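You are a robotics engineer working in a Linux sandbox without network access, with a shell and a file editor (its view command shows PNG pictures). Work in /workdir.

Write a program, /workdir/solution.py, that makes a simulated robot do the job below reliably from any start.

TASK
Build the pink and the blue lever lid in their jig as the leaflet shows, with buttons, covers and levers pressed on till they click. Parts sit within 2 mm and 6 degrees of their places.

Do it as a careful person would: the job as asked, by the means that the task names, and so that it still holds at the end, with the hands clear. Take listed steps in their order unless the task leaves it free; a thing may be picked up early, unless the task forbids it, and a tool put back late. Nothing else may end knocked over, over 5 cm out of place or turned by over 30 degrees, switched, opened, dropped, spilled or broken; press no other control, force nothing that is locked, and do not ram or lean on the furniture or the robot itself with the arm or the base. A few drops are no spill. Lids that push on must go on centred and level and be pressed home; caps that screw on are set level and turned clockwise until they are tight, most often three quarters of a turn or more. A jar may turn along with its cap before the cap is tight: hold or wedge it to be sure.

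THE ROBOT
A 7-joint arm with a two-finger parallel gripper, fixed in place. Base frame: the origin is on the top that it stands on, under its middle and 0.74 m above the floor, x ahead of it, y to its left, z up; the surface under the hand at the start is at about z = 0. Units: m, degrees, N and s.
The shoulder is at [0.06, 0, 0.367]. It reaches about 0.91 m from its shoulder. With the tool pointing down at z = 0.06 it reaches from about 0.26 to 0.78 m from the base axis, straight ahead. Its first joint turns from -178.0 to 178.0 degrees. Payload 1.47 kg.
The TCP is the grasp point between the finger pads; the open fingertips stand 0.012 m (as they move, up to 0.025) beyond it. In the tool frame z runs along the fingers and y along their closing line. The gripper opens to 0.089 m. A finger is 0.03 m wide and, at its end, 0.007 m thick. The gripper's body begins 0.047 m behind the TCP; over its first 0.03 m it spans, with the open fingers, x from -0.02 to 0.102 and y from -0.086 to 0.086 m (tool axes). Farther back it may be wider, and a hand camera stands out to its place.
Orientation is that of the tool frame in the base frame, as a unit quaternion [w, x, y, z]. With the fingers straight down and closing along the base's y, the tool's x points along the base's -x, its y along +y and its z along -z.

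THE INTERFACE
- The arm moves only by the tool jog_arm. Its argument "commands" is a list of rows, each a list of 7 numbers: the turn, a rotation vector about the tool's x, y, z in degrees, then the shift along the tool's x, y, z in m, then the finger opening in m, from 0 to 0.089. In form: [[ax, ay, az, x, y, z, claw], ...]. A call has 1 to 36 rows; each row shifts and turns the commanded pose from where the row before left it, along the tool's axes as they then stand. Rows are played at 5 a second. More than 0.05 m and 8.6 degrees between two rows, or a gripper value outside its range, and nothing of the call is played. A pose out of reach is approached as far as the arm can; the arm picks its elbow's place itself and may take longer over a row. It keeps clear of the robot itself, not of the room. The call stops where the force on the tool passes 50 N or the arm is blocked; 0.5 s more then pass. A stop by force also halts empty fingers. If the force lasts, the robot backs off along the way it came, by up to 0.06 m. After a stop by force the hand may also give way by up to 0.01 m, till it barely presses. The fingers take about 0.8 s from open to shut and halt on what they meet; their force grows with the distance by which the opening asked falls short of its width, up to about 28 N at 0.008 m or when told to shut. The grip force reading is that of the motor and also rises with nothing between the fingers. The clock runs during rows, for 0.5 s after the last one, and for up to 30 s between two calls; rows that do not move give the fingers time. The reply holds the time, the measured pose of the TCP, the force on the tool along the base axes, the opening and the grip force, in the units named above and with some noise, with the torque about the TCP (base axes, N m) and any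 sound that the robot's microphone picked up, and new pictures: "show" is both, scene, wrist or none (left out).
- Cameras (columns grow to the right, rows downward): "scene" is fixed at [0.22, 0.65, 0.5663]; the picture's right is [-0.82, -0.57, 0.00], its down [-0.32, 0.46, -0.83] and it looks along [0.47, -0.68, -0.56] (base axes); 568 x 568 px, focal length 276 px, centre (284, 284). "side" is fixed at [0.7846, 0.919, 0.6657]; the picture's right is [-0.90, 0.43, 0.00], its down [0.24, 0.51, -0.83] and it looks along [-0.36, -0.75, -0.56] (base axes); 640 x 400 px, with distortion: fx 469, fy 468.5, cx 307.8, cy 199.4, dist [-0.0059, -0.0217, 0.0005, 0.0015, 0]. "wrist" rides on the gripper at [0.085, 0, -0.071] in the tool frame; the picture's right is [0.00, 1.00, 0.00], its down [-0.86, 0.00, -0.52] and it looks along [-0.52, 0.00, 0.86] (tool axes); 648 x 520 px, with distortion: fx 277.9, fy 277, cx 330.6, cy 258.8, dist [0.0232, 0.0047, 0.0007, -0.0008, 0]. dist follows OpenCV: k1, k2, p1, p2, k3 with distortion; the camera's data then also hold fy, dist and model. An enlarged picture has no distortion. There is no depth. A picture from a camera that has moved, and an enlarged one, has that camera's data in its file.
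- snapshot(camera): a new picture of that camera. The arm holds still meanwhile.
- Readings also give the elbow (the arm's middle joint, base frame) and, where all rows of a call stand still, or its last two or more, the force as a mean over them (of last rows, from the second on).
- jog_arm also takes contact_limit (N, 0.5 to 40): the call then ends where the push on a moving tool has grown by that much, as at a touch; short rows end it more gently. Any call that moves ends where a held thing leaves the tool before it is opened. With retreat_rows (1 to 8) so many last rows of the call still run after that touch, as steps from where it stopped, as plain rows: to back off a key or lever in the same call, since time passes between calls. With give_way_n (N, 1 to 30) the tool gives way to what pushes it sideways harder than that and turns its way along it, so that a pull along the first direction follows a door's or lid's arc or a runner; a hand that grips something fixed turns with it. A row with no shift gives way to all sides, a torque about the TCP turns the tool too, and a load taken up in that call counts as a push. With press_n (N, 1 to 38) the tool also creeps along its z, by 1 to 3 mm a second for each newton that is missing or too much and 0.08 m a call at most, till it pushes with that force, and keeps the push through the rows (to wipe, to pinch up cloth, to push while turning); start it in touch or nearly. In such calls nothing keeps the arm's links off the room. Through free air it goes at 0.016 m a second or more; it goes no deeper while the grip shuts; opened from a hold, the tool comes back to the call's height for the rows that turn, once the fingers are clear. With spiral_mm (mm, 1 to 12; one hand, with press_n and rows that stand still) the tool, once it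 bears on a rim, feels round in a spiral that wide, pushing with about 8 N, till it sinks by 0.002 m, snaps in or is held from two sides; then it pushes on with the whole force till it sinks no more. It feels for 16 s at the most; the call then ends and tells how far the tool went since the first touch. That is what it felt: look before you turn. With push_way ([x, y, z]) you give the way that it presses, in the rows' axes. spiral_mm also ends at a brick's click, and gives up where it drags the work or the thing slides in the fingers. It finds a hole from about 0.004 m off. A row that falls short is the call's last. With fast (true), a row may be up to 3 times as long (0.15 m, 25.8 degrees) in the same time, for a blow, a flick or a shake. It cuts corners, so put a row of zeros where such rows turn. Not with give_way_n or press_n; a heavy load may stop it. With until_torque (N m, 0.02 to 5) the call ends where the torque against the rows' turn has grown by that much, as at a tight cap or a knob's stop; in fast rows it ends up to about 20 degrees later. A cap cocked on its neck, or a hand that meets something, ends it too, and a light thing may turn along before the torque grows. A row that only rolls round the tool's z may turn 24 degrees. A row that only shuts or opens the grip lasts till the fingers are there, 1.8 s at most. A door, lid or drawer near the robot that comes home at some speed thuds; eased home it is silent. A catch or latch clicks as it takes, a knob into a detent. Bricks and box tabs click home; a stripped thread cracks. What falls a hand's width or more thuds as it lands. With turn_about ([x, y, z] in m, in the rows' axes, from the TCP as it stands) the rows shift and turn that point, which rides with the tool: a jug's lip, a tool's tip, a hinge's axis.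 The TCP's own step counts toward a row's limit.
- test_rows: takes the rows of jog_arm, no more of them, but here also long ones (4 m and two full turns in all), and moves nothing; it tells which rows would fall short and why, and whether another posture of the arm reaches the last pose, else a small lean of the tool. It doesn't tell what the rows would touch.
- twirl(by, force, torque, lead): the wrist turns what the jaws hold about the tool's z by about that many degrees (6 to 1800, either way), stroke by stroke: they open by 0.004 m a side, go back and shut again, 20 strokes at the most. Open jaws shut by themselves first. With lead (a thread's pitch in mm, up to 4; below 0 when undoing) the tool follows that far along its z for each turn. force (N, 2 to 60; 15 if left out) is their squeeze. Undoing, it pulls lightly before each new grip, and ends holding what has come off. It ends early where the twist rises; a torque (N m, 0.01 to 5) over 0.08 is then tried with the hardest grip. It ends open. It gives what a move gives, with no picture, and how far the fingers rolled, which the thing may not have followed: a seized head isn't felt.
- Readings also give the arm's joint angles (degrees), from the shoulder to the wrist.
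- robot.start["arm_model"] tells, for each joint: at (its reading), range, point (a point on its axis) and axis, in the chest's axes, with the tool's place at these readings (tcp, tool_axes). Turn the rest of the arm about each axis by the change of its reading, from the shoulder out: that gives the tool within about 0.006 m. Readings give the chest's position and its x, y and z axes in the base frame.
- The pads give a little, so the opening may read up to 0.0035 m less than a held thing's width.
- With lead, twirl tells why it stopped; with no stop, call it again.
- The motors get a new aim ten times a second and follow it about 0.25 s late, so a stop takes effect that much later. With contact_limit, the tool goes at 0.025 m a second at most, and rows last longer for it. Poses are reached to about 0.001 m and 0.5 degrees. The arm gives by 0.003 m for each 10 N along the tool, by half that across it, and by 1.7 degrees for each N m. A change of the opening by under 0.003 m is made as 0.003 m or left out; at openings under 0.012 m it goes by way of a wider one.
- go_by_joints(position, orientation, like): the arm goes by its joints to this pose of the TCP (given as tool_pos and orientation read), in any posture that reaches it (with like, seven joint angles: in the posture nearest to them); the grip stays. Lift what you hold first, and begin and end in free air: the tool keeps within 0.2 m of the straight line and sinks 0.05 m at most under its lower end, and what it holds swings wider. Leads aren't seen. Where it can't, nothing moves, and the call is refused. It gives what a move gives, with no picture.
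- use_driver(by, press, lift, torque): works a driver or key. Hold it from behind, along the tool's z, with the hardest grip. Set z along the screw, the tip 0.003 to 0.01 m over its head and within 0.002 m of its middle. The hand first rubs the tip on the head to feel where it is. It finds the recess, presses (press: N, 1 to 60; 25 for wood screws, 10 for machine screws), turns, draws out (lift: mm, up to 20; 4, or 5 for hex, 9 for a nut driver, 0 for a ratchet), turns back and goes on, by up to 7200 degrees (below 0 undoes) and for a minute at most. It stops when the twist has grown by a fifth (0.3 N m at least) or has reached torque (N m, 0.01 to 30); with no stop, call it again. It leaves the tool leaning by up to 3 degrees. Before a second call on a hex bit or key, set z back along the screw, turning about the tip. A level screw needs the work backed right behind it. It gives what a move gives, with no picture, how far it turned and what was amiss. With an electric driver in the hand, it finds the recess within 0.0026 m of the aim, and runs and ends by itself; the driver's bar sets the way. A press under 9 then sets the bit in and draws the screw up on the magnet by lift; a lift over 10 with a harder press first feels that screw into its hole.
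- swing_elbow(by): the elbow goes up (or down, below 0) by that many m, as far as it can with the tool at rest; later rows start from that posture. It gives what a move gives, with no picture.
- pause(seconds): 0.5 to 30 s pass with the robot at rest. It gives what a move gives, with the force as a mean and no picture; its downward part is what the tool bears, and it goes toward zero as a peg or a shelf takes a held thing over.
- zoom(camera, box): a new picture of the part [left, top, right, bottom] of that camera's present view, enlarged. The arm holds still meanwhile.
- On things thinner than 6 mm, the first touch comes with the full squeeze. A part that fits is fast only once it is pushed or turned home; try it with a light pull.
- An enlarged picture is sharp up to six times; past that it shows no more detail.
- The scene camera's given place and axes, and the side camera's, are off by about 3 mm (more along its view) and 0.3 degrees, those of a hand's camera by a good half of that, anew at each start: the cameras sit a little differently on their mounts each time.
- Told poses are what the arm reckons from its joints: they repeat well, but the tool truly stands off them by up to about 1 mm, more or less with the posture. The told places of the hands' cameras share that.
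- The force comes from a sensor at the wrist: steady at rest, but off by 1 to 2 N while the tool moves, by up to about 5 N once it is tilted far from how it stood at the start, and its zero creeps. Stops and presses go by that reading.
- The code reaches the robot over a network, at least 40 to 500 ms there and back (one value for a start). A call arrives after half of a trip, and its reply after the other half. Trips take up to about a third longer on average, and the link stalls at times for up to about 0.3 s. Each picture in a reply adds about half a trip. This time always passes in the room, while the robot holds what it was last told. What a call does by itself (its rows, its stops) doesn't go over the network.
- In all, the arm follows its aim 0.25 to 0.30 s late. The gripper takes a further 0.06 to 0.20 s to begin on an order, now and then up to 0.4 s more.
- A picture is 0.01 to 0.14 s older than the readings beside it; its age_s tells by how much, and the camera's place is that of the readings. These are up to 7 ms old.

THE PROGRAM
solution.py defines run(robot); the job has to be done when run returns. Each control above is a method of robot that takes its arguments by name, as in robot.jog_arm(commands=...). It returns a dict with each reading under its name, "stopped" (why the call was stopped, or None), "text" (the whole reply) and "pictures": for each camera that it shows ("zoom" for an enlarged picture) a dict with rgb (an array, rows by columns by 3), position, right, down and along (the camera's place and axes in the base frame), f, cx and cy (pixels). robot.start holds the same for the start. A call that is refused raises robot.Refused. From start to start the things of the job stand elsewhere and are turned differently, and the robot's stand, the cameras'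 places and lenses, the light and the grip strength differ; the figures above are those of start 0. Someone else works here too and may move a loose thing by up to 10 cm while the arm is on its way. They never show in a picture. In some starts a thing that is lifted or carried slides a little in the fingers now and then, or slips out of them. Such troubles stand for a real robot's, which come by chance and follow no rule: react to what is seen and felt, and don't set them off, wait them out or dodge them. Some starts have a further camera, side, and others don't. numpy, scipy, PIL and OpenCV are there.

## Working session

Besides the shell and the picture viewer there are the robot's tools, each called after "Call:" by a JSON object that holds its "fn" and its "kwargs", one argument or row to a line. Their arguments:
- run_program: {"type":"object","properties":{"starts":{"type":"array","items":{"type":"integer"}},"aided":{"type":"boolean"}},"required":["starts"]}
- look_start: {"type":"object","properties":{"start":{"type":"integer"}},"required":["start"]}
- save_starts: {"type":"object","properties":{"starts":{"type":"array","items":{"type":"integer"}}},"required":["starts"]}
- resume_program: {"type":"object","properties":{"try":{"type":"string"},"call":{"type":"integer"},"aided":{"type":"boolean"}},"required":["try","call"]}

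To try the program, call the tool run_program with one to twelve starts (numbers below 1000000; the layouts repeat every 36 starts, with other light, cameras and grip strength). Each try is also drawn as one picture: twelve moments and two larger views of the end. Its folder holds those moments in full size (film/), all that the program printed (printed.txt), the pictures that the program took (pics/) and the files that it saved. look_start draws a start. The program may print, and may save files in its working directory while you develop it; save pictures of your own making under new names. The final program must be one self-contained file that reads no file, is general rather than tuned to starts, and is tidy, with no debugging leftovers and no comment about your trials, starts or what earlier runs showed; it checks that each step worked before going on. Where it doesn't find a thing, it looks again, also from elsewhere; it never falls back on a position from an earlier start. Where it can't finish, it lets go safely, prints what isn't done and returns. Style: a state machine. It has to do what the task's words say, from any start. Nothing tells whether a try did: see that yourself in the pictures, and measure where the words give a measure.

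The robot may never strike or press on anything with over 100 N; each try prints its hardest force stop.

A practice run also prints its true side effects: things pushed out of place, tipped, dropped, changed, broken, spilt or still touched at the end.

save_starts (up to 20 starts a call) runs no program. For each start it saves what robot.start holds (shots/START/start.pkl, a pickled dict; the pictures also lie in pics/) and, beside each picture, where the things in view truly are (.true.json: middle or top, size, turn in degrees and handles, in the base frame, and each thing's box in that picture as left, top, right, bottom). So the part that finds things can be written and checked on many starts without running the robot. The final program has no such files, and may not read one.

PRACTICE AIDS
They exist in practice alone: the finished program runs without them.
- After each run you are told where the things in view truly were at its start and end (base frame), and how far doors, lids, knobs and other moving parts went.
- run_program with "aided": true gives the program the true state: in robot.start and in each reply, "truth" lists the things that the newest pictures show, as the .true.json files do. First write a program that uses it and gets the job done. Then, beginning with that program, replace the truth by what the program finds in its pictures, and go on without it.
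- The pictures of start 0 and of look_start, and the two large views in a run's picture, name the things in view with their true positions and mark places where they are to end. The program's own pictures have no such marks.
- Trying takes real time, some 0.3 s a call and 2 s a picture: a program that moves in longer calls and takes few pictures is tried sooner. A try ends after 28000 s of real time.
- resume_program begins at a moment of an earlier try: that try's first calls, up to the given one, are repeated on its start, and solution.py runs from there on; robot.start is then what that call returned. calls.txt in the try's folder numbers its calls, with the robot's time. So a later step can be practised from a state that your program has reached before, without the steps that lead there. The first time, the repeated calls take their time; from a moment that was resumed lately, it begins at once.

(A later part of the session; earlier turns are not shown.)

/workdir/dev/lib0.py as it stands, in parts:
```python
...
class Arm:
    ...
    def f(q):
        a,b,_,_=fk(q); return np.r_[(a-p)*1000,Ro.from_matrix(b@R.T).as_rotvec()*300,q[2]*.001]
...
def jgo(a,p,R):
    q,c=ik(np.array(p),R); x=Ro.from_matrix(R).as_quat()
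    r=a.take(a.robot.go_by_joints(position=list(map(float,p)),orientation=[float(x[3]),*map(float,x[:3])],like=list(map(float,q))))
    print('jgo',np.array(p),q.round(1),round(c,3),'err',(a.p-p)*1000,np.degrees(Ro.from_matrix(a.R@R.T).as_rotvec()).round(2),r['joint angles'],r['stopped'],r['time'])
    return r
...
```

View /tmp/a.png

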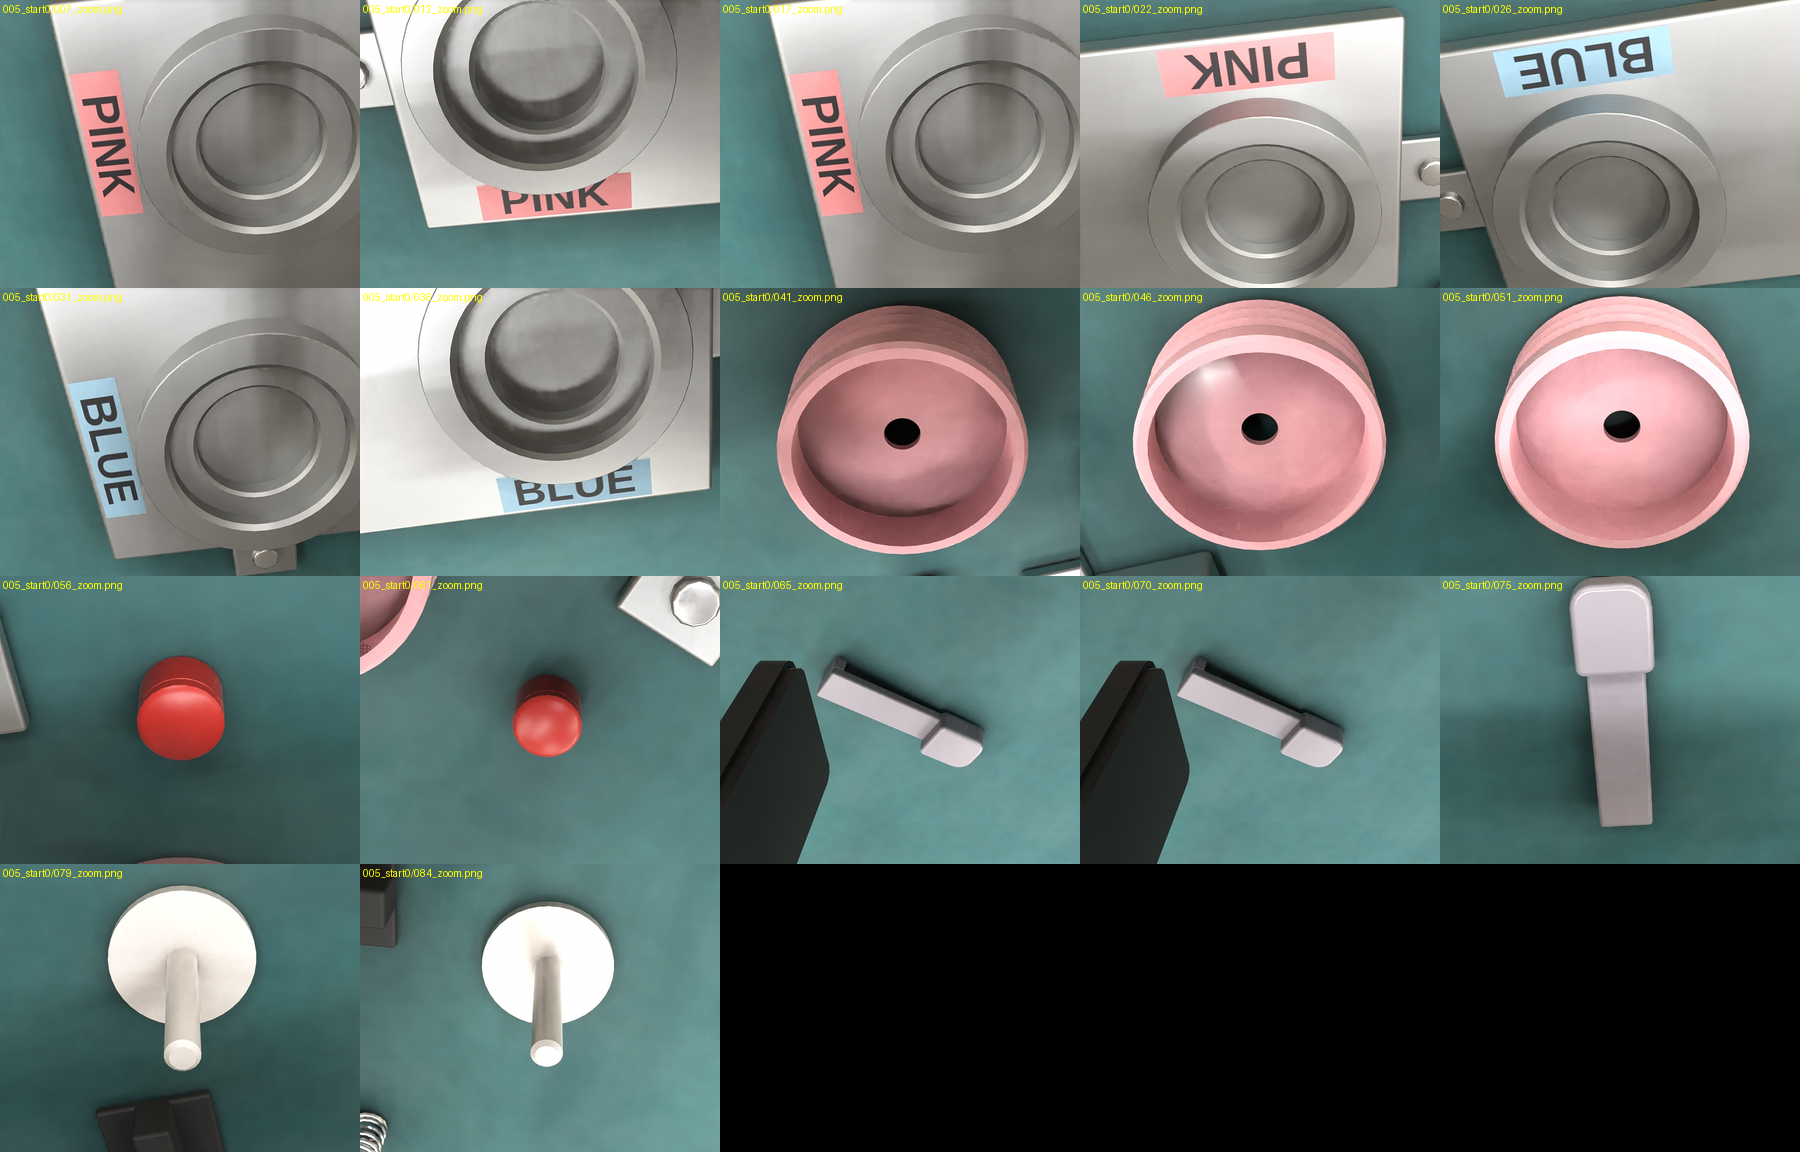

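```bash
cd /workdir; cat > dev/meas.py <<'E'
import json,cv2,numpy as np
from scipy.spatial.transform import Rotation as Ro
from scipy.optimize import least_squares
from scipy.ndimage import map_coordinates
np.set_printoptions(precision=2,suppress=True,linewidth=200)
class V:
    def __init__(s,f):
        j=json.load(open(f.replace('.png','.json'))); s.j=j; s.im=cv2.imread(f); s.F=cv2.GaussianBlur(s.im.astype(np.float32),(0,0),0.8)
        R=np.array([j['right'],j['down'],j['along']]); u,_,vt=np.linalg.svd(R); s.R0=s.R=u@vt; s.C0=s.C=np.array(j['position'])*1000; s.f=j['f']; s.c=np.array([j['cx'],j['cy']])-0.5
    def cal(s,k):
        s.C=s.C0+s.R0.T@k[:3]; s.R=Ro.from_rotvec(np.radians(k[3:6])).as_matrix()@s.R0
    def pr(s,P):
        v=(np.asarray(P)-s.C)@s.R.T; return s.c+s.f*v[...,:2]/v[...,2:]
    def ray(s,u): 
        d=np.r_[(np.array(u)-s.c)/s.f,1]@s.R; return d/np.linalg.norm(d)
    def hit(s,u,z): d=s.ray(u); return s.C+d*(z-s.C[2])/d[2]
    def search(s,u,n,rng):
        t=np.arange(-rng-1,rng+1.01,0.5); X=u[:,None]+n[:,None]*t[:,None]
        S=np.stack([map_coordinates(s.F[...,c],[X[...,1],X[...,0]],order=1,mode='nearest') for c in range(3)],-1)
        g=np.linalg.norm(S[:,2:]-S[:,:-2],axis=-1); tt=t[1:-1]; gw=g*np.exp(-(tt/rng)**2*.7)
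        k=np.clip(gw.argmax(1),1,len(tt)-2); i=np.arange(len(u)); a,b,c=g[i,k-1],g[i,k],g[i,k+1]
        d=np.clip(0.5*(a-c)/np.minimum(a-2*b+c,-1e-6),-1,1)
        ok=(b>2.5)&(u[:,0]>3)&(u[:,1]>3)&(u[:,0]<s.im.shape[1]-3)&(u[:,1]<s.im.shape[0]-3)
        return tt[k]+d*.5,ok
def circ(v,c,r,z,side='all',n=60,span=75):
    a0=np.arctan2(v.C[1]-c[1],v.C[0]-c[0])
    a={'all':np.linspace(0,2*np.pi,n,endpoint=False),'near':a0+np.radians(np.linspace(-span,span,n//2)),'far':a0+np.pi+np.radians(np.linspace(-span,span,n//2))}[side]
    return np.c_[c[0]+r*np.cos(a),c[1]+r*np.sin(a),z+0*a],np.c_[-np.sin(a),np.cos(a),0*a]
def seg(a,b,n=12,m=0.1):
    a=np.array(a,float);b=np.array(b,float); t=np.linspace(m,1-m,n)[:,None]; return a+(b-a)*t,np.tile((b-a)/np.linalg.norm(b-a),(n,1))
def fit(model,x0,rngs=(12,8,5,3,2,2),prior=None):
    """model(x)-> list of (view,P,T)"""
    x=np.array(x0,float)
    for rng in rngs:
        obs=[]
        for v,P,T in model(x):
            u=v.pr(P); t=v.pr(P+T*.01)-u; t/=np.linalg.norm(t,axis=1)[:,None]; n=np.c_[-t[:,1],t[:,0]]
            d,ok=v.search(u,n,rng); obs.append((u+n*d[:,None],n,ok))
        def res(x):
            r=[((v.pr(P)-o[0])*o[1]).sum(1)[o[2]] for (v,P,T),o in zip(model(x),obs)]
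            return np.concatenate(r+([prior(x)] if prior else []))
        s=least_squares(res,x,loss='cauchy',f_scale=max(.4,rng/4)); x=s.x
    print('med res',np.median(abs(s.fun)).round(3),'n',len(s.fun)); return x
def draw(items,out='/tmp/a.png',cols=3,sc=1.0):
    vs=[]
    for v,P,T in items:
        if v not in vs: vs.append(v); v.d=cv2.resize(v.im,None,fx=sc,fy=sc,interpolation=cv2.INTER_AREA if sc<1 else cv2.INTER_CUBIC)
        for u in v.pr(P): cv2.circle(v.d,tuple(int(a) for a in ((u+.5)*sc-.5)*16),14,(0,255,0),-1,cv2.LINE_AA,4)
    ims=[v.d for v in vs]
    while len(ims)%min(cols,len(ims)): ims.append(0*ims[0])
    cols=min(cols,len(ims))
    cv2.imwrite(out,np.vstack([np.hstack(ims[i:i+cols]) for i in range(0,len(ims),cols)]))
def energy(v,c,rs,zs,side='all',span=75):
    E=np.zeros((len(zs),len(rs)))
    for i,z in enumerate(zs):
        for j,r in enumerate(rs):
            P,T=circ(v,c,r,z,side,120,span); u=v.pr(P); t=v.pr(P+T*.01)-u; t/=np.linalg.norm(t,axis=1)[:,None]; n=np.c_[-t[:,1],t[:,0]]*.7
            g=[map_coordinates(v.F[...,k],(u+n).T[::-1],order=1,mode='nearest')-map_coordinates(v.F[...,k],(u-n).T[::-1],order=1,mode='nearest') for k in range(3)]
            E[i,j]=np.mean(np.sqrt(np.linalg.norm(g,axis=0)))**2
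    return E
E
cat > /tmp/p.py <<'E'
import sys; sys.path.insert(0,'/workdir/dev')
from meas import *
D='/workdir/runs/005_start0/pics/'
S=[V(D+f'{i:03d}_zoom.png') for i in (41,46,51)]
for v,u in zip(S,[(327,258),(323,250),(327,246)]): print(v.hit(u,9),v.C)
def model(x):
    o=[]
    for i,v in enumerate(S):
        c=x[2*i:2*i+2]
        o+=[(v,*circ(v,c,x[6],24)),(v,*circ(v,c,x[7],x[8])),(v,*circ(v,c,x[9],x[10]))]
    return o
x0=[]
for v,u in zip(S,[(327,258),(323,250),(327,246)]): x0+=list(v.hit(u,10)[:2])
x=fit(model,x0+[22.3,24.5,24,4,10],rngs=(25,20,12,8,5,3,2,2)); print(x); draw(model(x))
E
python3 /tmp/p.py; grep jgo runs/005_start0/printed.txt
```

```text
[519.65 257.73   9.  ] [556.5 193.1 137.4]
[519.86 257.47   9.  ] [584.  292.6 137.4]
[520.28 258.23   9.  ] [485.  320.9 137.3]
med res 0.197 n 481
[520.05 256.9  520.74 257.94 519.76 259.13  22.68  24.97  21.1    3.85  11.84]
jgo [0.36 0.25 0.33] [ 39.8 -15.1   0.  132.2   0.   63.   -5.2] 0.0 err [-0.2  0.1  0.1] [ 0.26 -0.02 -0.08] [37.5, -15.3, 2.1, 132.4, 0.7, 62.7, -5.7] None 4.2
```

View /tmp/a.png

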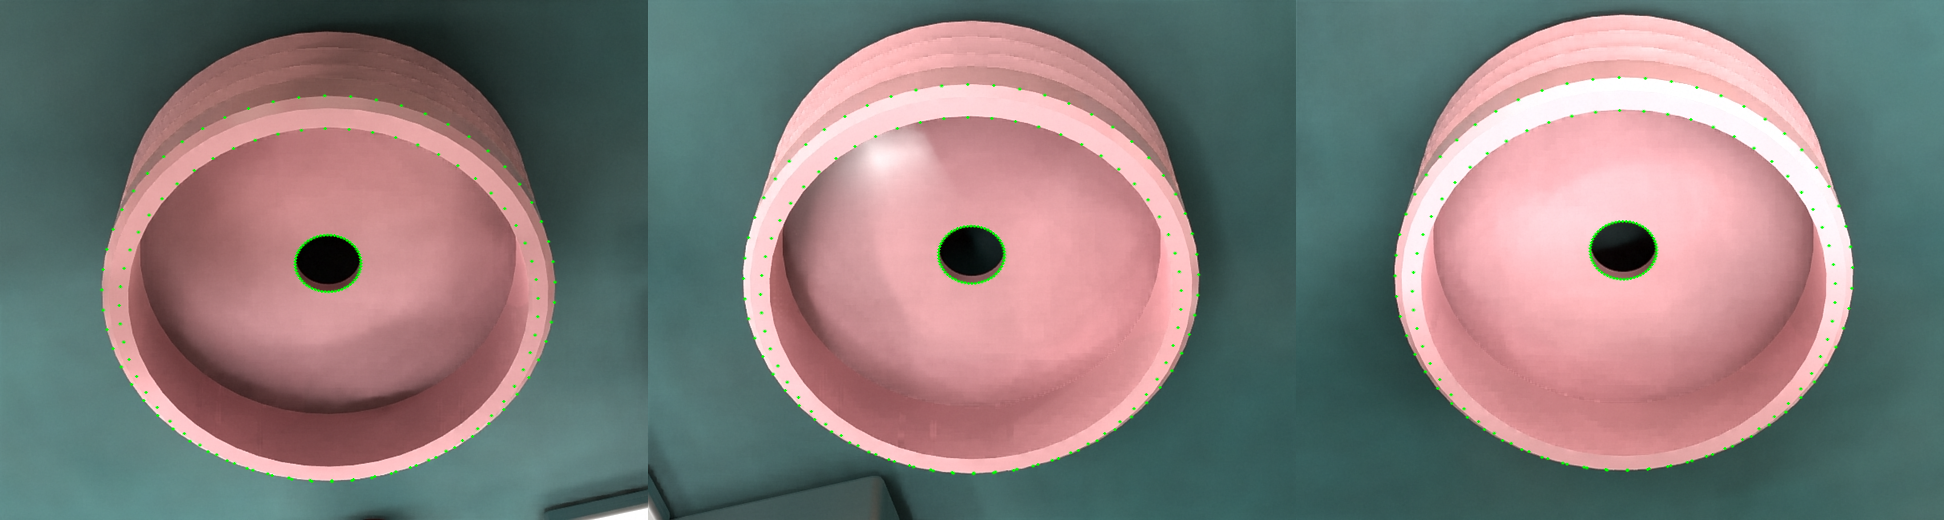

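```bash
cd /workdir; grep '^go' runs/005_start0/printed.txt | sed -E 's/err.*q \[/q [/' | cut -c1-100 | awk 'NR<=42 && NR%3!=1'
```

```text
go [0.3597 0.2495 0.2   ] q [36.7, -3.1, 2.9, 143.7, 0.3, 39.3, -5.5] None t 6.4
go [0.3856 0.2576 0.1   ] q [36.1, 16.8, 2.1, 140.3, -1.4, 22.9, 1.0] None t 7.7
go [0.3853 0.2571 0.1   ] q [35.9, 16.6, 2.2, 140.5, -1.4, 23.0, 0.9] None t 9.6
go [0.3876 0.2744 0.1   ] q [56.7, 19.1, -15.3, 137.3, 11.8, 25.0, 83.4] None t 12.7
go [0.3875 0.2738 0.1   ] q [56.5, 18.8, -15.1, 138.0, 11.7, 24.0, 82.8] None t 14.7
go [0.3856 0.2576 0.1   ] q [36.7, 16.9, 1.6, 140.2, -1.6, 22.9, 1.3] None t 17.8
go [0.3856 0.2566 0.1   ] q [36.5, 16.6, 1.6, 140.7, -1.6, 22.6, 1.2] None t 19.7
go [0.4024 0.2556 0.1   ] q [18.7, 19.4, 16.6, 137.3, -13.1, 24.7, -82.0] None t 22.8
go [0.4023 0.2557 0.1   ] q [18.4, 19.1, 16.8, 137.7, -13.1, 24.5, -82.1] None t 24.8
go [0.329  0.1803 0.1   ] q [12.4, 5.5, 19.7, 158.8, -6.6, 15.9, -87.7] None t 26.0
go [0.3288 0.1809 0.1   ] q [11.7, 5.3, 20.7, 158.5, -5.7, 16.9, -88.2] None t 28.1
go [0.3123 0.183  0.1   ] q [21.5, 3.6, 13.7, 161.1, -3.0, 15.4, 2.0] None t 31.3
go [0.3128 0.1828 0.1   ] q [21.0, 3.6, 14.1, 161.3, -3.0, 15.1, 2.1] None t 33.2
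go [0.315  0.1997 0.1   ] q [30.6, 5.2, 6.9, 158.2, -2.1, 17.0, 93.7] None t 36.3
go [0.3142 0.1995 0.1   ] q [30.5, 4.9, 7.1, 159.0, -2.3, 16.0, 93.8] None t 38.3
go [0.5131 0.2675 0.1   ] q [27.9, 31.1, 2.7, 115.7, -2.3, 33.1, 92.8] None t 40.8
go [0.5142 0.2665 0.1   ] q [28.6, 31.5, 1.9, 115.0, -2.5, 33.8, 93.4] None t 43.5
go [0.5085 0.2511 0.1   ] q [9.9, 31.3, 19.4, 118.0, -18.0, 33.4, 12.3] None t 46.6
go [0.509  0.2509 0.1   ] q [10.0, 31.3, 19.2, 118.0, -17.9, 33.3, 12.3] None t 48.6
go [0.5249 0.2465 0.1   ] q [-5.8, 38.2, 35.1, 113.2, -34.1, 39.3, -68.5] None t 51.6
go [0.5243 0.246  0.1   ] q [-6.8, 38.4, 36.3, 113.5, -35.1, 39.6, -67.1] None t 55.2
go [0.491  0.2963 0.1   ] q [-1.6, 38.4, 37.6, 114.2, -37.0, 39.8, -66.2] None t 56.3
go [0.4908 0.2971 0.1   ] q [-1.9, 38.5, 37.9, 114.2, -36.4, 39.6, -66.8] None t 58.4
go [0.477  0.3157 0.1   ] q [-28.7, 96.0, 91.0, 110.7, -96.0, 92.9, -175.4] None t 62.8
go [0.4808 0.3095 0.1018] q [-28.3, 88.0, 86.1, 110.4, -90.2, 85.6, -175.5] None t 64.8
go [0.5477 0.3895 0.1   ] q [-28.3, 88.0, 86.1, 110.4, -90.2, 85.6, -175.5] None t 65.7
go [0.4808 0.3096 0.1018] q [-28.3, 88.0, 86.1, 110.4, -90.2, 85.6, -175.5] None t 67.7
go [0.5455 0.3727 0.1   ] q [-28.3, 88.0, 86.1, 110.4, -90.2, 85.6, -175.5] None t 68.6
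```

```bash
cd /workdir; cat > /tmp/p.py <<'E'
import sys; sys.path.insert(0,'/workdir/dev')
from meas import *
D='/workdir/runs/005_start0/pics/'
S=[V(D+f'{i:03d}_zoom.png') for i in (12,17,22,26,31,36)]
# rough nest centres from pixel guesses of the top ring centre
g=[(322,110),(490,265),(333,385),(305,380),(462,285),(352,125)]
for z in (20,24,28):
    print(z,[v.hit(u,z)[:2] for v,u in zip(S,g)])
S=[V(D+f'{i:03d}_zoom.png') for i in (22,26,36)]
ims=[]
for v in S:
    im=cv2.cvtColor(v.im,cv2.COLOR_BGR2LAB); im[...,0]=cv2.createCLAHE(3,(4,4)).apply(im[...,0]); ims.append(cv2.cvtColor(im,cv2.COLOR_LAB2BGR))
cv2.imwrite('/tmp/a.png',np.hstack(ims))
E
python3 /tmp/p.py
```

```text
20 [array([413.57, 244.33]), array([414.09, 245.72]), array([410.36, 249.94]), array([332.71, 171.76]), array([334.61, 171.18]), array([334.57, 167.6 ])]
24 [array([414.4 , 243.25]), array([415.24, 247.6 ]), array([408.6 , 252.08]), array([331.18, 174.06]), array([336.02, 173.  ]), array([335.48, 166.52])]
28 [array([415.23, 242.16]), array([416.4 , 249.48]), array([406.85, 254.23]), array([329.64, 176.37]), array([337.44, 174.82]), array([336.38, 165.44])]
```

View /tmp/a.png

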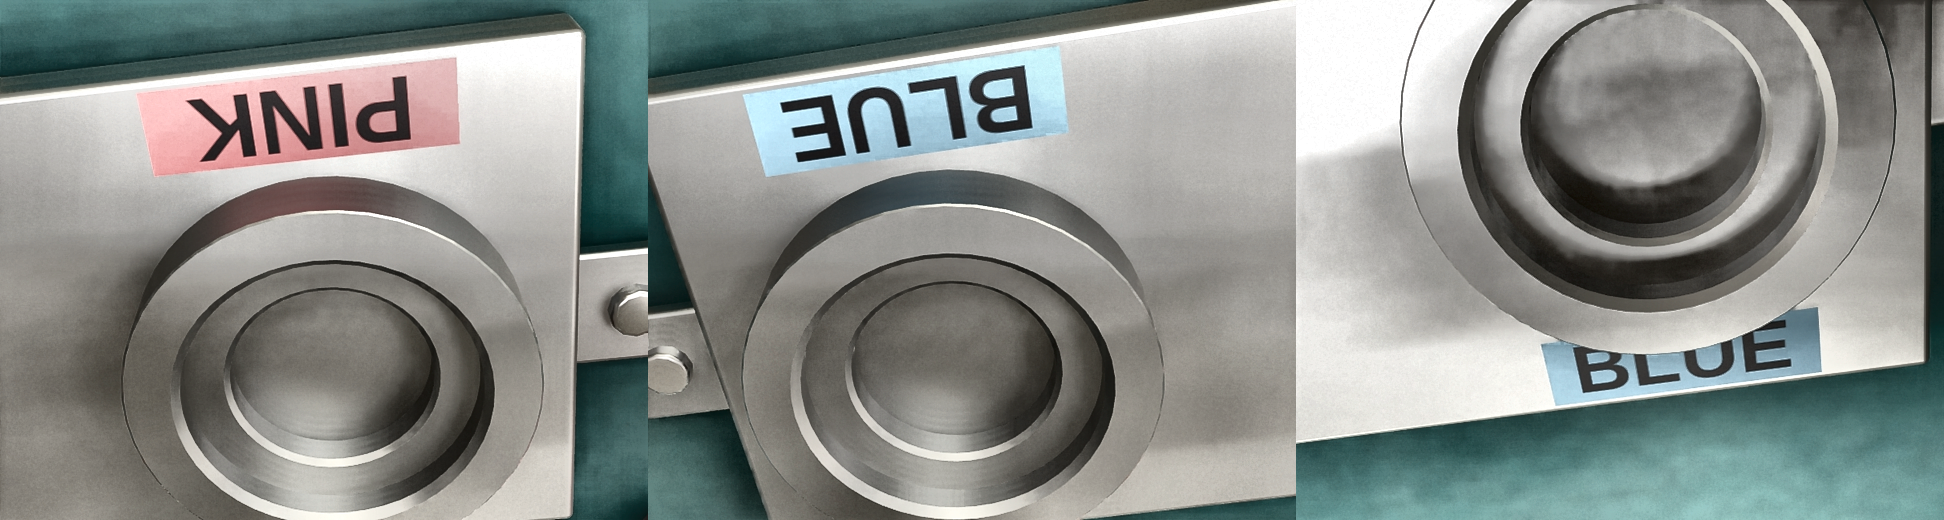

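```bash
cd /workdir; cat > /tmp/p.py <<'E'
import sys; sys.path.insert(0,'/workdir/dev')
from meas import *
D='/workdir/runs/005_start0/pics/'
S=[V(D+f'{i:03d}_zoom.png') for i in (12,17,22,26,31,36)]
W=[V(f'/workdir/runs/004_start0/pics/{i:03d}_zoom.png') for i in (55,60,65,70)]
v=S[2]
for z in (16,18,20):
  print(z,[v.hit(u,z)[:2] for u in [(122,385),(543,385),(172,385),(495,385)]])
for z in (8,10,12): print(z,[v.hit(u,z)[:2] for u in [(224,375),(440,375),(583,31),(457,58),(138,93),(155,176),(459,143)]])
# per view circles
for v,c in zip(S,[(413,245)]*3+[(334,170)]*3):
    best=None
    for dx in range(-6,7,2):
      for dy in range(-6,7,2):
        e=energy(v,(c[0]+dx,c[1]+dy),np.arange(25,37,.25),[18])[0]; s=e[:14].max()+e[30:].max()
        if best is None or s>best[0]: best=(s,dx,dy,25+.25*e[:14].argmax(),25+.25*(30+e[30:].argmax()))
    print(best)
    def model(x): return [(v,*circ(v,x[:2],x[2],18)),(v,*circ(v,x[:2],x[3],18)),(v,*circ(v,x[:2],x[4],x[5]))]
    print(fit(model,[c[0]+best[1],c[1]+best[2],best[3],best[4],19.5,11],rngs=(10,8,6,4,3,2)))
E
python3 /tmp/p.py
```

```text
16 [array([383.01, 224.63]), array([441.07, 270.83]), array([389.91, 230.12]), array([434.46, 265.57])]
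18 [array([382.55, 226.03]), array([439.78, 271.58]), array([389.35, 231.44]), array([433.26, 266.39])]
20 [array([382.09, 227.44]), array([438.48, 272.32]), array([388.79, 232.77]), array([432.06, 267.2 ])]
8 [array([398.44, 232.69]), array([429.73, 257.59]), array([404.51, 317.79]), array([392.37, 302.91]), array([357.  , 267.78]), array([366.73, 257.79]), array([401.9, 293. ])]
10 [array([397.79, 233.91]), array([428.66, 258.47]), array([403.79, 317.85]), array([391.8 , 303.17]), array([356.92, 268.53]), array([366.52, 258.66]), array([401.21, 293.4 ])]
12 [array([397.15, 235.12]), array([427.59, 259.35]), array([403.06, 317.92]), array([391.24, 303.44]), array([356.83, 269.27]), array([366.3 , 259.54]), array([400.51, 293.8 ])]
(np.float64(16.812976837158203), -4, 4, np.float64(27.75), np.float64(36.25))
med res 0.139 n 140
[409.79 249.11  28.39  36.63  19.68  11.29]
(np.float64(17.39642906188965), -2, 2, np.float64(27.25), np.float64(35.25))
med res 0.679 n 142
[410.6  246.62  26.99  35.74  18.68  12.26]
(np.float64(33.0365777015686), 0, 2, np.float64(27.0), np.float64(35.75))
med res 0.536 n 145
[412.72 246.94  26.87  35.73  18.63  12.07]
(np.float64(19.052163124084473), 2, -2, np.float64(27.75), np.float64(36.5))
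med res 0.132 n 161
[335.52 167.54  28.42  37.01  19.7   11.33]
(np.float64(24.662080764770508), -2, -2, np.float64(26.0), np.float64(36.75))
med res 0.141 n 150
[332.6  168.24  26.55  36.35  19.46  12.97]
(np.float64(24.461074829101562), -2, 2, np.float64(27.75), np.float64(36.25))
med res 0.152 n 146
[332.04 171.13  28.37  36.62  19.66  11.3 ]
```

```bash
cd /workdir; cat > /tmp/p.py <<'E'
import sys; sys.path.insert(0,'/workdir/dev')
from meas import *
D='/workdir/runs/005_start0/pics/'
S=[V(D+f'{i:03d}_zoom.png') for i in (12,17,22,26,31,36)]
W=[V(f'/workdir/runs/004_start0/pics/{i:03d}_zoom.png') for i in (55,60,65,70)]
cs=[]
for v,c in zip(S,[(410,249),(411,248),(412,248),(335.5,167.5),(333,168),(332,171)]):
    best=max((energy(v,(c[0]+dx,c[1]+dy),[28.4,36.6],[18]).sum()+energy(v,(c[0]+dx,c[1]+dy),[19.7],[11.3]).sum(),dx,dy) for dx in np.arange(-3,3.1,.5) for dy in np.arange(-3,3.1,.5))
    def model(x): return [(v,*circ(v,x[:2],x[2],18)),(v,*circ(v,x[:2],x[3],18)),(v,*circ(v,x[:2],x[4],x[5]))]
    x=fit(model,[c[0]+best[1],c[1]+best[2],28.4,36.6,19.7,11.3],rngs=(4,3,2)); print(x); cs.append(x[:2])
names='cx cy yaw half ztop r1 r2 r3 z3 zp W1 W2 L1 L2 lw l0 l1 kx ky kz ax ay az'.split()
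def T(x,P):
    a=np.radians(x[2]); R=np.array([[np.cos(a),-np.sin(a),0],[np.sin(a),np.cos(a),0],[0,0,1]]); return np.array(P)@R.T+[x[0],x[1],0]
def model(x,plate=True):
    g=dict(zip(names,x)); o=[]
    for i,v in enumerate(S+W):
        v.cal(x[17:23])
        for sg in ([1] if i<3 else [-1] if i<6 else [1,-1]):
            c=T(x,[sg*g['half'],0,0])
            o+=[(v,*circ(v,c,g['r1'],g['ztop'])),(v,*circ(v,c,g['r2'],g['ztop'])),(v,*circ(v,c,g['r3'],g['z3']))]
            if i in (1,2,3,4,6,7):
                h=sg*g['half']; q=[[h-g['lw'],g['l0'],g['zp']],[h+g['lw'],g['l0'],g['zp']],[h+g['lw'],g['l1'],g['zp']],[h-g['lw'],g['l1'],g['zp']]]; q=T(x,q)
                o+=[(v,*seg(q[k],q[(k+1)%4],8)) for k in range(4)]
        q=T(x,[[-g['L1'],-g['W1'],g['zp']],[g['L2'],-g['W1'],g['zp']],[g['L2'],g['W2'],g['zp']],[-g['L1'],g['W2'],g['zp']]])
        if i>5: o+=[(v,*seg(q[k],q[(k+1)%4],20,.03)) for k in range(4)]
    return o
x0=[372,208.7,45.3,55.5,18,28.4,36.6,19.7,11.3,8,42,58,96,96,25,41,55,0,0,0,0,0,0]
def prior(x): return np.r_[x[17:20]/.5,x[20:]/.05]
x=np.array(x0,float)
Ti=lambda P:np.array([[np.cos(.79),np.sin(.79)],[-np.sin(.79),np.cos(.79)]])@(np.array(P)-[372,208.7])
print([Ti(P) for P in ([404.51, 317.79],[392.37, 302.91],[357,267.78],[366.73, 257.79],[401.9, 293. ])])
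print([Ti(W[3].hit(np.array(u)*648/450,8)[:2]) for u in [(38,55),(440,55),(82,224),(392,223),(23,120),(30,157)]])
x=fit(model,x0,rngs=(10,8,6,5,4,3,2,2),prior=prior); print(dict(zip(names,x.round(2).tolist()))); draw(model(x),cols=4,sc=.7)
E
python3 /tmp/p.py
```

```text
med res 0.127 n 141
[409.79 249.11  28.39  36.62  19.68  11.29]
med res 0.115 n 158
[409.91 245.33  28.41  36.75  19.69  11.29]
med res 0.135 n 156
[413.53 245.68  28.39  36.99  19.68  11.35]
med res 0.131 n 161
[335.53 167.54  28.42  37.01  19.7   11.33]
med res 0.113 n 163
[332.02 167.49  28.41  36.65  19.69  11.32]
med res 0.145 n 146
[332.05 171.13  28.37  36.59  19.65  11.31]
[array([100.37,  53.69]), array([81.26, 51.84]), array([31.41, 52.24]), array([31.16, 38.3 ]), array([80.93, 38.09])]
[array([ 98.52, -44.61]), array([-99.05, -43.13]), array([99.56, 54.02]), array([-99.82,  55.05]), array([116.06, -12.89]), array([118.83,   8.24])]
med res 0.429 n 2855
{'cx': 372.44, 'cy': 208.89, 'yaw': 45.09, 'half': 55.04, 'ztop': 21.26, 'r1': 27.66, 'r2': 35.89, 'r3': 18.44, 'z3': 13.15, 'zp': 7.43, 'W1': 43.85, 'W2': 54.18, 'L1': 98.81, 'L2': 99.35, 'lw': 25.08, 'l0': 40.73, 'l1': 54.81, 'kx': -0.66, 'ky': -0.6, 'kz': -0.05, 'ax': -0.01, 'ay': -0.1, 'az': 0.07}
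```

View /tmp/a.png

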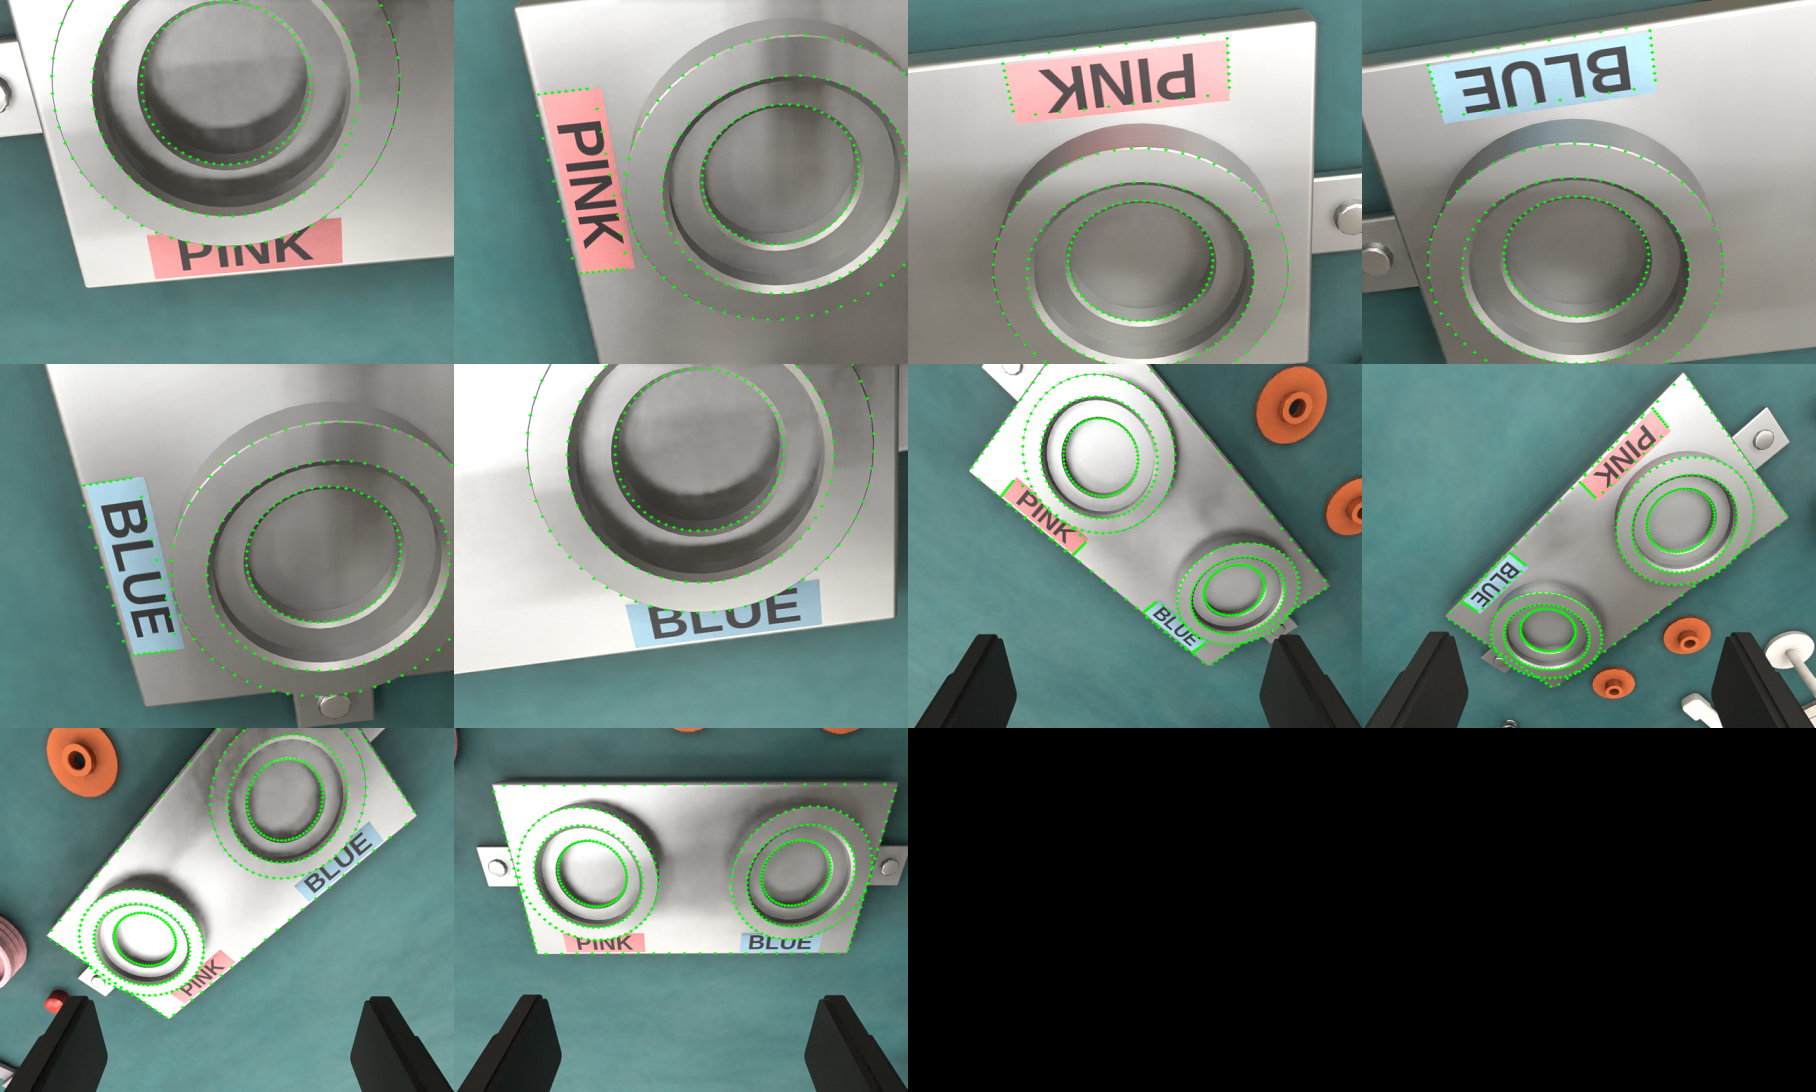

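```bash
cd /workdir; python3 - <<'E'
s=open('/tmp/p.py').read()
s=s.replace("x0=[372,208.7,45.3,55.5,18,28.4,36.6,19.7,11.3,8,42,58,96,96,25,41,55,0,0,0,0,0,0]","x0=[372.44,208.9,45.09,55,21.3,27.7,35.9,19.2,14.8,9,44,54,99,99,25,38,52,-.66,-.6,0,0,-.1,0]").replace("rngs=(10,8,6,5,4,3,2,2)","rngs=(5,4,4,3,3,2,2)")
s=s[:s.index('cs=[]')]+s[s.index('names='):]
s+='''
g=dict(zip(names,x))
rs=np.arange(14,39,.1); zs=np.arange(24,0,-.1); o=[]
for side in ('far','near'):
  E=0
  for i,v in enumerate(S):
    c=T(x,[(1 if i<3 else -1)*g['half'],0,0]); E=E+energy(v,c,rs[::2],zs[::2],side,85)
  o.append(cv2.resize(np.clip(E/E.max()*330,0,255).astype(np.uint8),None,fx=6,fy=6))
  from scipy.ndimage import maximum_filter
  for i,j in np.argwhere((E==maximum_filter(E,7))&(E>E.max()*.22)): print(side,'r',rs[2*j].round(1),'z',zs[2*i].round(1),E[i,j].round(0))
cv2.imwrite('/tmp/b.png',np.hstack(o))
'''
open('/tmp/p.py','w').write(s)
E
python3 /tmp/p.py | tail -42
```

```text
[array([100.37,  53.69]), array([81.26, 51.84]), array([31.41, 52.24]), array([31.16, 38.3 ]), array([80.93, 38.09])]
[array([ 98.52, -44.61]), array([-99.05, -43.13]), array([99.56, 54.02]), array([-99.82,  55.05]), array([116.06, -12.89]), array([118.83,   8.24])]
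med res 0.282 n 2868
{'cx': 372.43, 'cy': 208.87, 'yaw': 45.08, 'half': 55.05, 'ztop': 22.79, 'r1': 27.67, 'r2': 35.75, 'r3': 19.18, 'z3': 16.24, 'zp': 8.94, 'W1': 43.86, 'W2': 54.21, 'L1': 98.83, 'L2': 99.4, 'lw': 25.08, 'l0': 39.06, 'l1': 53.1, 'kx': -0.65, 'ky': 0.12, 'kz': -1.42, 'ax': 0.01, 'ay': -0.09, 'az': 0.08}
far r 27.6 z 23.0 292.0
far r 36.2 z 22.0 105.0
far r 26.2 z 21.2 279.0
far r 15.6 z 20.8 68.0
far r 19.2 z 16.2 263.0
far r 18.2 z 15.2 238.0
near r 27.6 z 22.6 246.0
near r 35.8 z 21.8 130.0
near r 26.2 z 21.4 124.0
near r 19.2 z 16.4 241.0
near r 18.2 z 15.4 132.0
near r 18.0 z 13.8 120.0
near r 36.0 z 8.8 92.0
```

```bash
cd /workdir; cat > dev/lib1.py <<'E'
import numpy as np, pickle
from scipy.spatial.transform import Rotation as Ro
np.set_printoptions(precision=4,suppress=True,linewidth=200)
def quatR(q): return Ro.from_quat([q[1],q[2],q[3],q[0]]).as_matrix()
def rot(ax,d): return Ro.from_euler(ax,d,degrees=True).as_matrix()
def down(yaw,lean=0.0): return rot('z',yaw)@rot('y',180-lean)
def split(p,R):
    az=np.degrees(np.arctan2(p[1],p[0]-.06)); L=rot('z',-az)@R
    c=np.cross([0,0,-1],L[:,2]); s=np.linalg.norm(c); t=c*np.arctan2(s,-L[2,2])/max(s,1e-9)
    M=rot('x',180)@Ro.from_rotvec(-t).as_matrix()@L
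    return np.array([az,np.hypot(p[0]-.06,p[1]),p[2],t[0],t[1],np.degrees(np.arctan2(M[1,0],M[0,0]))])
def join(c):
    a=np.radians(c[0]); return np.array([.06+c[1]*np.cos(a),c[1]*np.sin(a),c[2]]),rot('z',c[0])@Ro.from_rotvec([c[3],c[4],0]).as_matrix()@rot('x',180)@rot('z',c[5])
class Arm:
    def __init__(s,robot):
        s.robot=robot; s.take(robot.start); s.sync(); s.grip=min(.089,round(s.r['finger_gap'],3))
    def take(s,r):
        s.r=r; s.p=np.array(r['tool_pos']); s.R=quatR(r['orientation']); return r
    def sync(s): s.ap,s.aR=s.p.copy(),s.R.copy()
    def play(s,poses,**kw):
        rows=[]
        for p,R in poses:
            rows.append([*map(float,np.degrees(Ro.from_matrix(s.aR.T@R).as_rotvec())),*map(float,s.aR.T@(p-s.ap)),float(s.grip)]); s.ap,s.aR=np.array(p,float),R
        for i in range(0,len(rows),36):
            r=s.take(s.robot.jog_arm(commands=rows[i:i+36],**kw))
            if r['stopped']: break
        extra=[l for l in r['text'].split('\n') if l.split(':')[0] not in ('time','tool_pos','orientation','wrist_force','ft_torque','finger_gap','gripper_force','joint angles','elbow','chest position','chest axes')]
        print('t%.0f'%r['time'],s.p,'err',((s.p-s.ap)*1000).round(1),'F',r['wrist_force'],'gap',r['finger_gap'],r['gripper_force'],np.round(r['joint angles']).astype(int),extra or '')
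        if r['stopped'] or 'press_n' in kw or np.linalg.norm(s.p-s.ap)>.004: s.sync()
        return r
    def line(s,p,R=None,step=.04,grip=None,**kw):
        if grip is not None: s.grip=grip
        if R is None: R=s.aR
        p=np.array(p,float); rv=Ro.from_matrix(s.aR.T@R).as_rotvec()
        n=int(max(1,np.ceil(np.linalg.norm(p-s.ap)/step),np.ceil(np.degrees(np.linalg.norm(rv))/8)))
        return s.play([(s.ap+(p-s.ap)*k/n,s.aR@Ro.from_rotvec(rv*k/n).as_matrix()) for k in range(1,n+1)],**kw)
    def by(s,d,**kw): return s.line(s.ap+d,**kw)
    def z(s,z,**kw): return s.line([s.ap[0],s.ap[1],z],**kw)
    def arc(s,p,R,grip=None,**kw):
        if grip is not None: s.grip=grip
        a,b=split(s.ap,s.aR),split(np.array(p),R); n=1
        while True:
            P=[join(a+(b-a)*k/n) for k in range(n+1)]
            if all(np.linalg.norm(u[0]-v[0])<.045 and Ro.from_matrix(u[1].T@v[1]).magnitude()<np.radians(8) for u,v in zip(P,P[1:])): break
            n+=1
        return s.play(P[1:],**kw)
    def hop(s,p,R,h=.1,**kw):
        if s.ap[2]<h-.002: s.z(h)
        s.arc([p[0],p[1],max(h,p[2])],R,**kw)
        if p[2]<h: s.line(p)
    def shut(s,g): s.grip=g; return s.play([(s.ap,s.aR)])
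    def joints(s,p,R,like):
        x=Ro.from_matrix(R).as_quat()
        r=s.take(s.robot.go_by_joints(position=list(map(float,p)),orientation=[float(x[3]),*map(float,x[:3])],like=list(map(float,like)))); s.ap,s.aR=np.array(p,float),R; print('joints',s.p,r['joint angles']); return r
    def zoom_at(s,P,half):
        pos=s.p+s.R@[0.085,0,-0.071]; ax=s.R@np.array([[0,1,0],[-0.856,0,-0.517],[-0.517,0,0.856]]).T
        v=ax.T@(np.array(P)-pos); u=[330.6+278*v[0]/v[2],258.8+277*v[1]/v[2]]
        return s.robot.zoom(camera='wrist',box=[int(u[0]-half*1.246),int(u[1]-half),int(u[0]+half*1.246),int(u[1]+half)])
    def zoom_fixed(s,cam,P,half):
        pic=s.robot.start['pictures'][cam] if cam in s.robot.start['pictures'] else SCENE
        u=proj(pic,P); h,w=pic['rgb'].shape[:2]; return s.robot.zoom(camera=cam,box=[int(u[0]-half*w/h),int(u[1]-half),int(u[0]+half*w/h),int(u[1]+half)])
    def settle(s,p,tol=.0003,n=8):
        for k in range(n):
            e=np.array(p)-s.p; e[2]=0
            if np.linalg.norm(e)<tol: break
            s.by(e*.7)
SCENE=dict(position=np.array([0.22,0.65,0.5663]),right=[-0.8212,-0.5706,0.0],down=[-0.3215,0.4627,-0.8261],along=[0.4714,-0.6784,-0.5635],f=276.5,cx=284,cy=284,rgb=np.zeros((568,568)))
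def proj(pic,P):
    v=np.array([pic['right'],pic['down'],pic['along']])@(np.array(P)-pic['position']); return np.array([pic['cx'],pic['cy']])+pic['f']*v[:2]/v[2]
E
cat > /tmp/m.py <<'E'
def run(robot):
    a=Arm(robot); out=[]
    a.joints([0.36,0.25,0.33],down(220),[40,-15,0,132,0,63,0])
    def look(name,P,yaws,half,h=0.055,lean=0):
        P=np.array(P); az=np.degrees(np.arctan2(P[1],P[0]-.06))
        for y in yaws:
            R=down(az+y,lean); a.hop(P-R@[0.012,0,h],R); a.zoom_at(P,half)
    look('lever',[0.555,0.38,0.005],[90,180,270],66)
    look('lever',[0.555,0.38,0.005],[180],66,lean=25)
    look('rest',[0.665,0.31,0.005],[220],70,.07)
    look('seal',[0.38,0.101,0.006],[180,90],44)
    look('spring',[0.289,0.047,0.008],[90,],44)
    look('cover',[0.323,-0.031,0.014],[90,135,180,270],70,.065)
    # show undersides
    def show(P,yaw,z,half,g=.089):
        a.hop([P[0],P[1],z],down(yaw),grip=g); a.shut(0); a.z(.12); a.zoom_at(a.p+[0,0,-.012],half)
        a.z(.3)
        T=np.array([0.30,0.53,0.50])
        a.arc([0.27,0.45,0.4],down(240))
        for lean in (60,100):
            R=down(240,-lean); a.arc([0.27,0.55,0.49],R)
            a.zoom_fixed('scene',a.p+R@[0,0,.012],half*1.6)
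        a.arc([0.27,0.45,0.4],down(240))
        a.hop([P[0],P[1],z+.0005],down(yaw),h=.15); a.shut(g); a.z(.1)
    show([0.484,0.306],225,0.025,44,.04)
    show([0.519,0.257],215,0.030,80)
    show([0.555,0.38],131,0.025,80,.04)
    show([0.323,-0.031],142,0.028,90)
E
cat dev/lib1.py /tmp/m.py > solution.py
```

```text
(no output)
```

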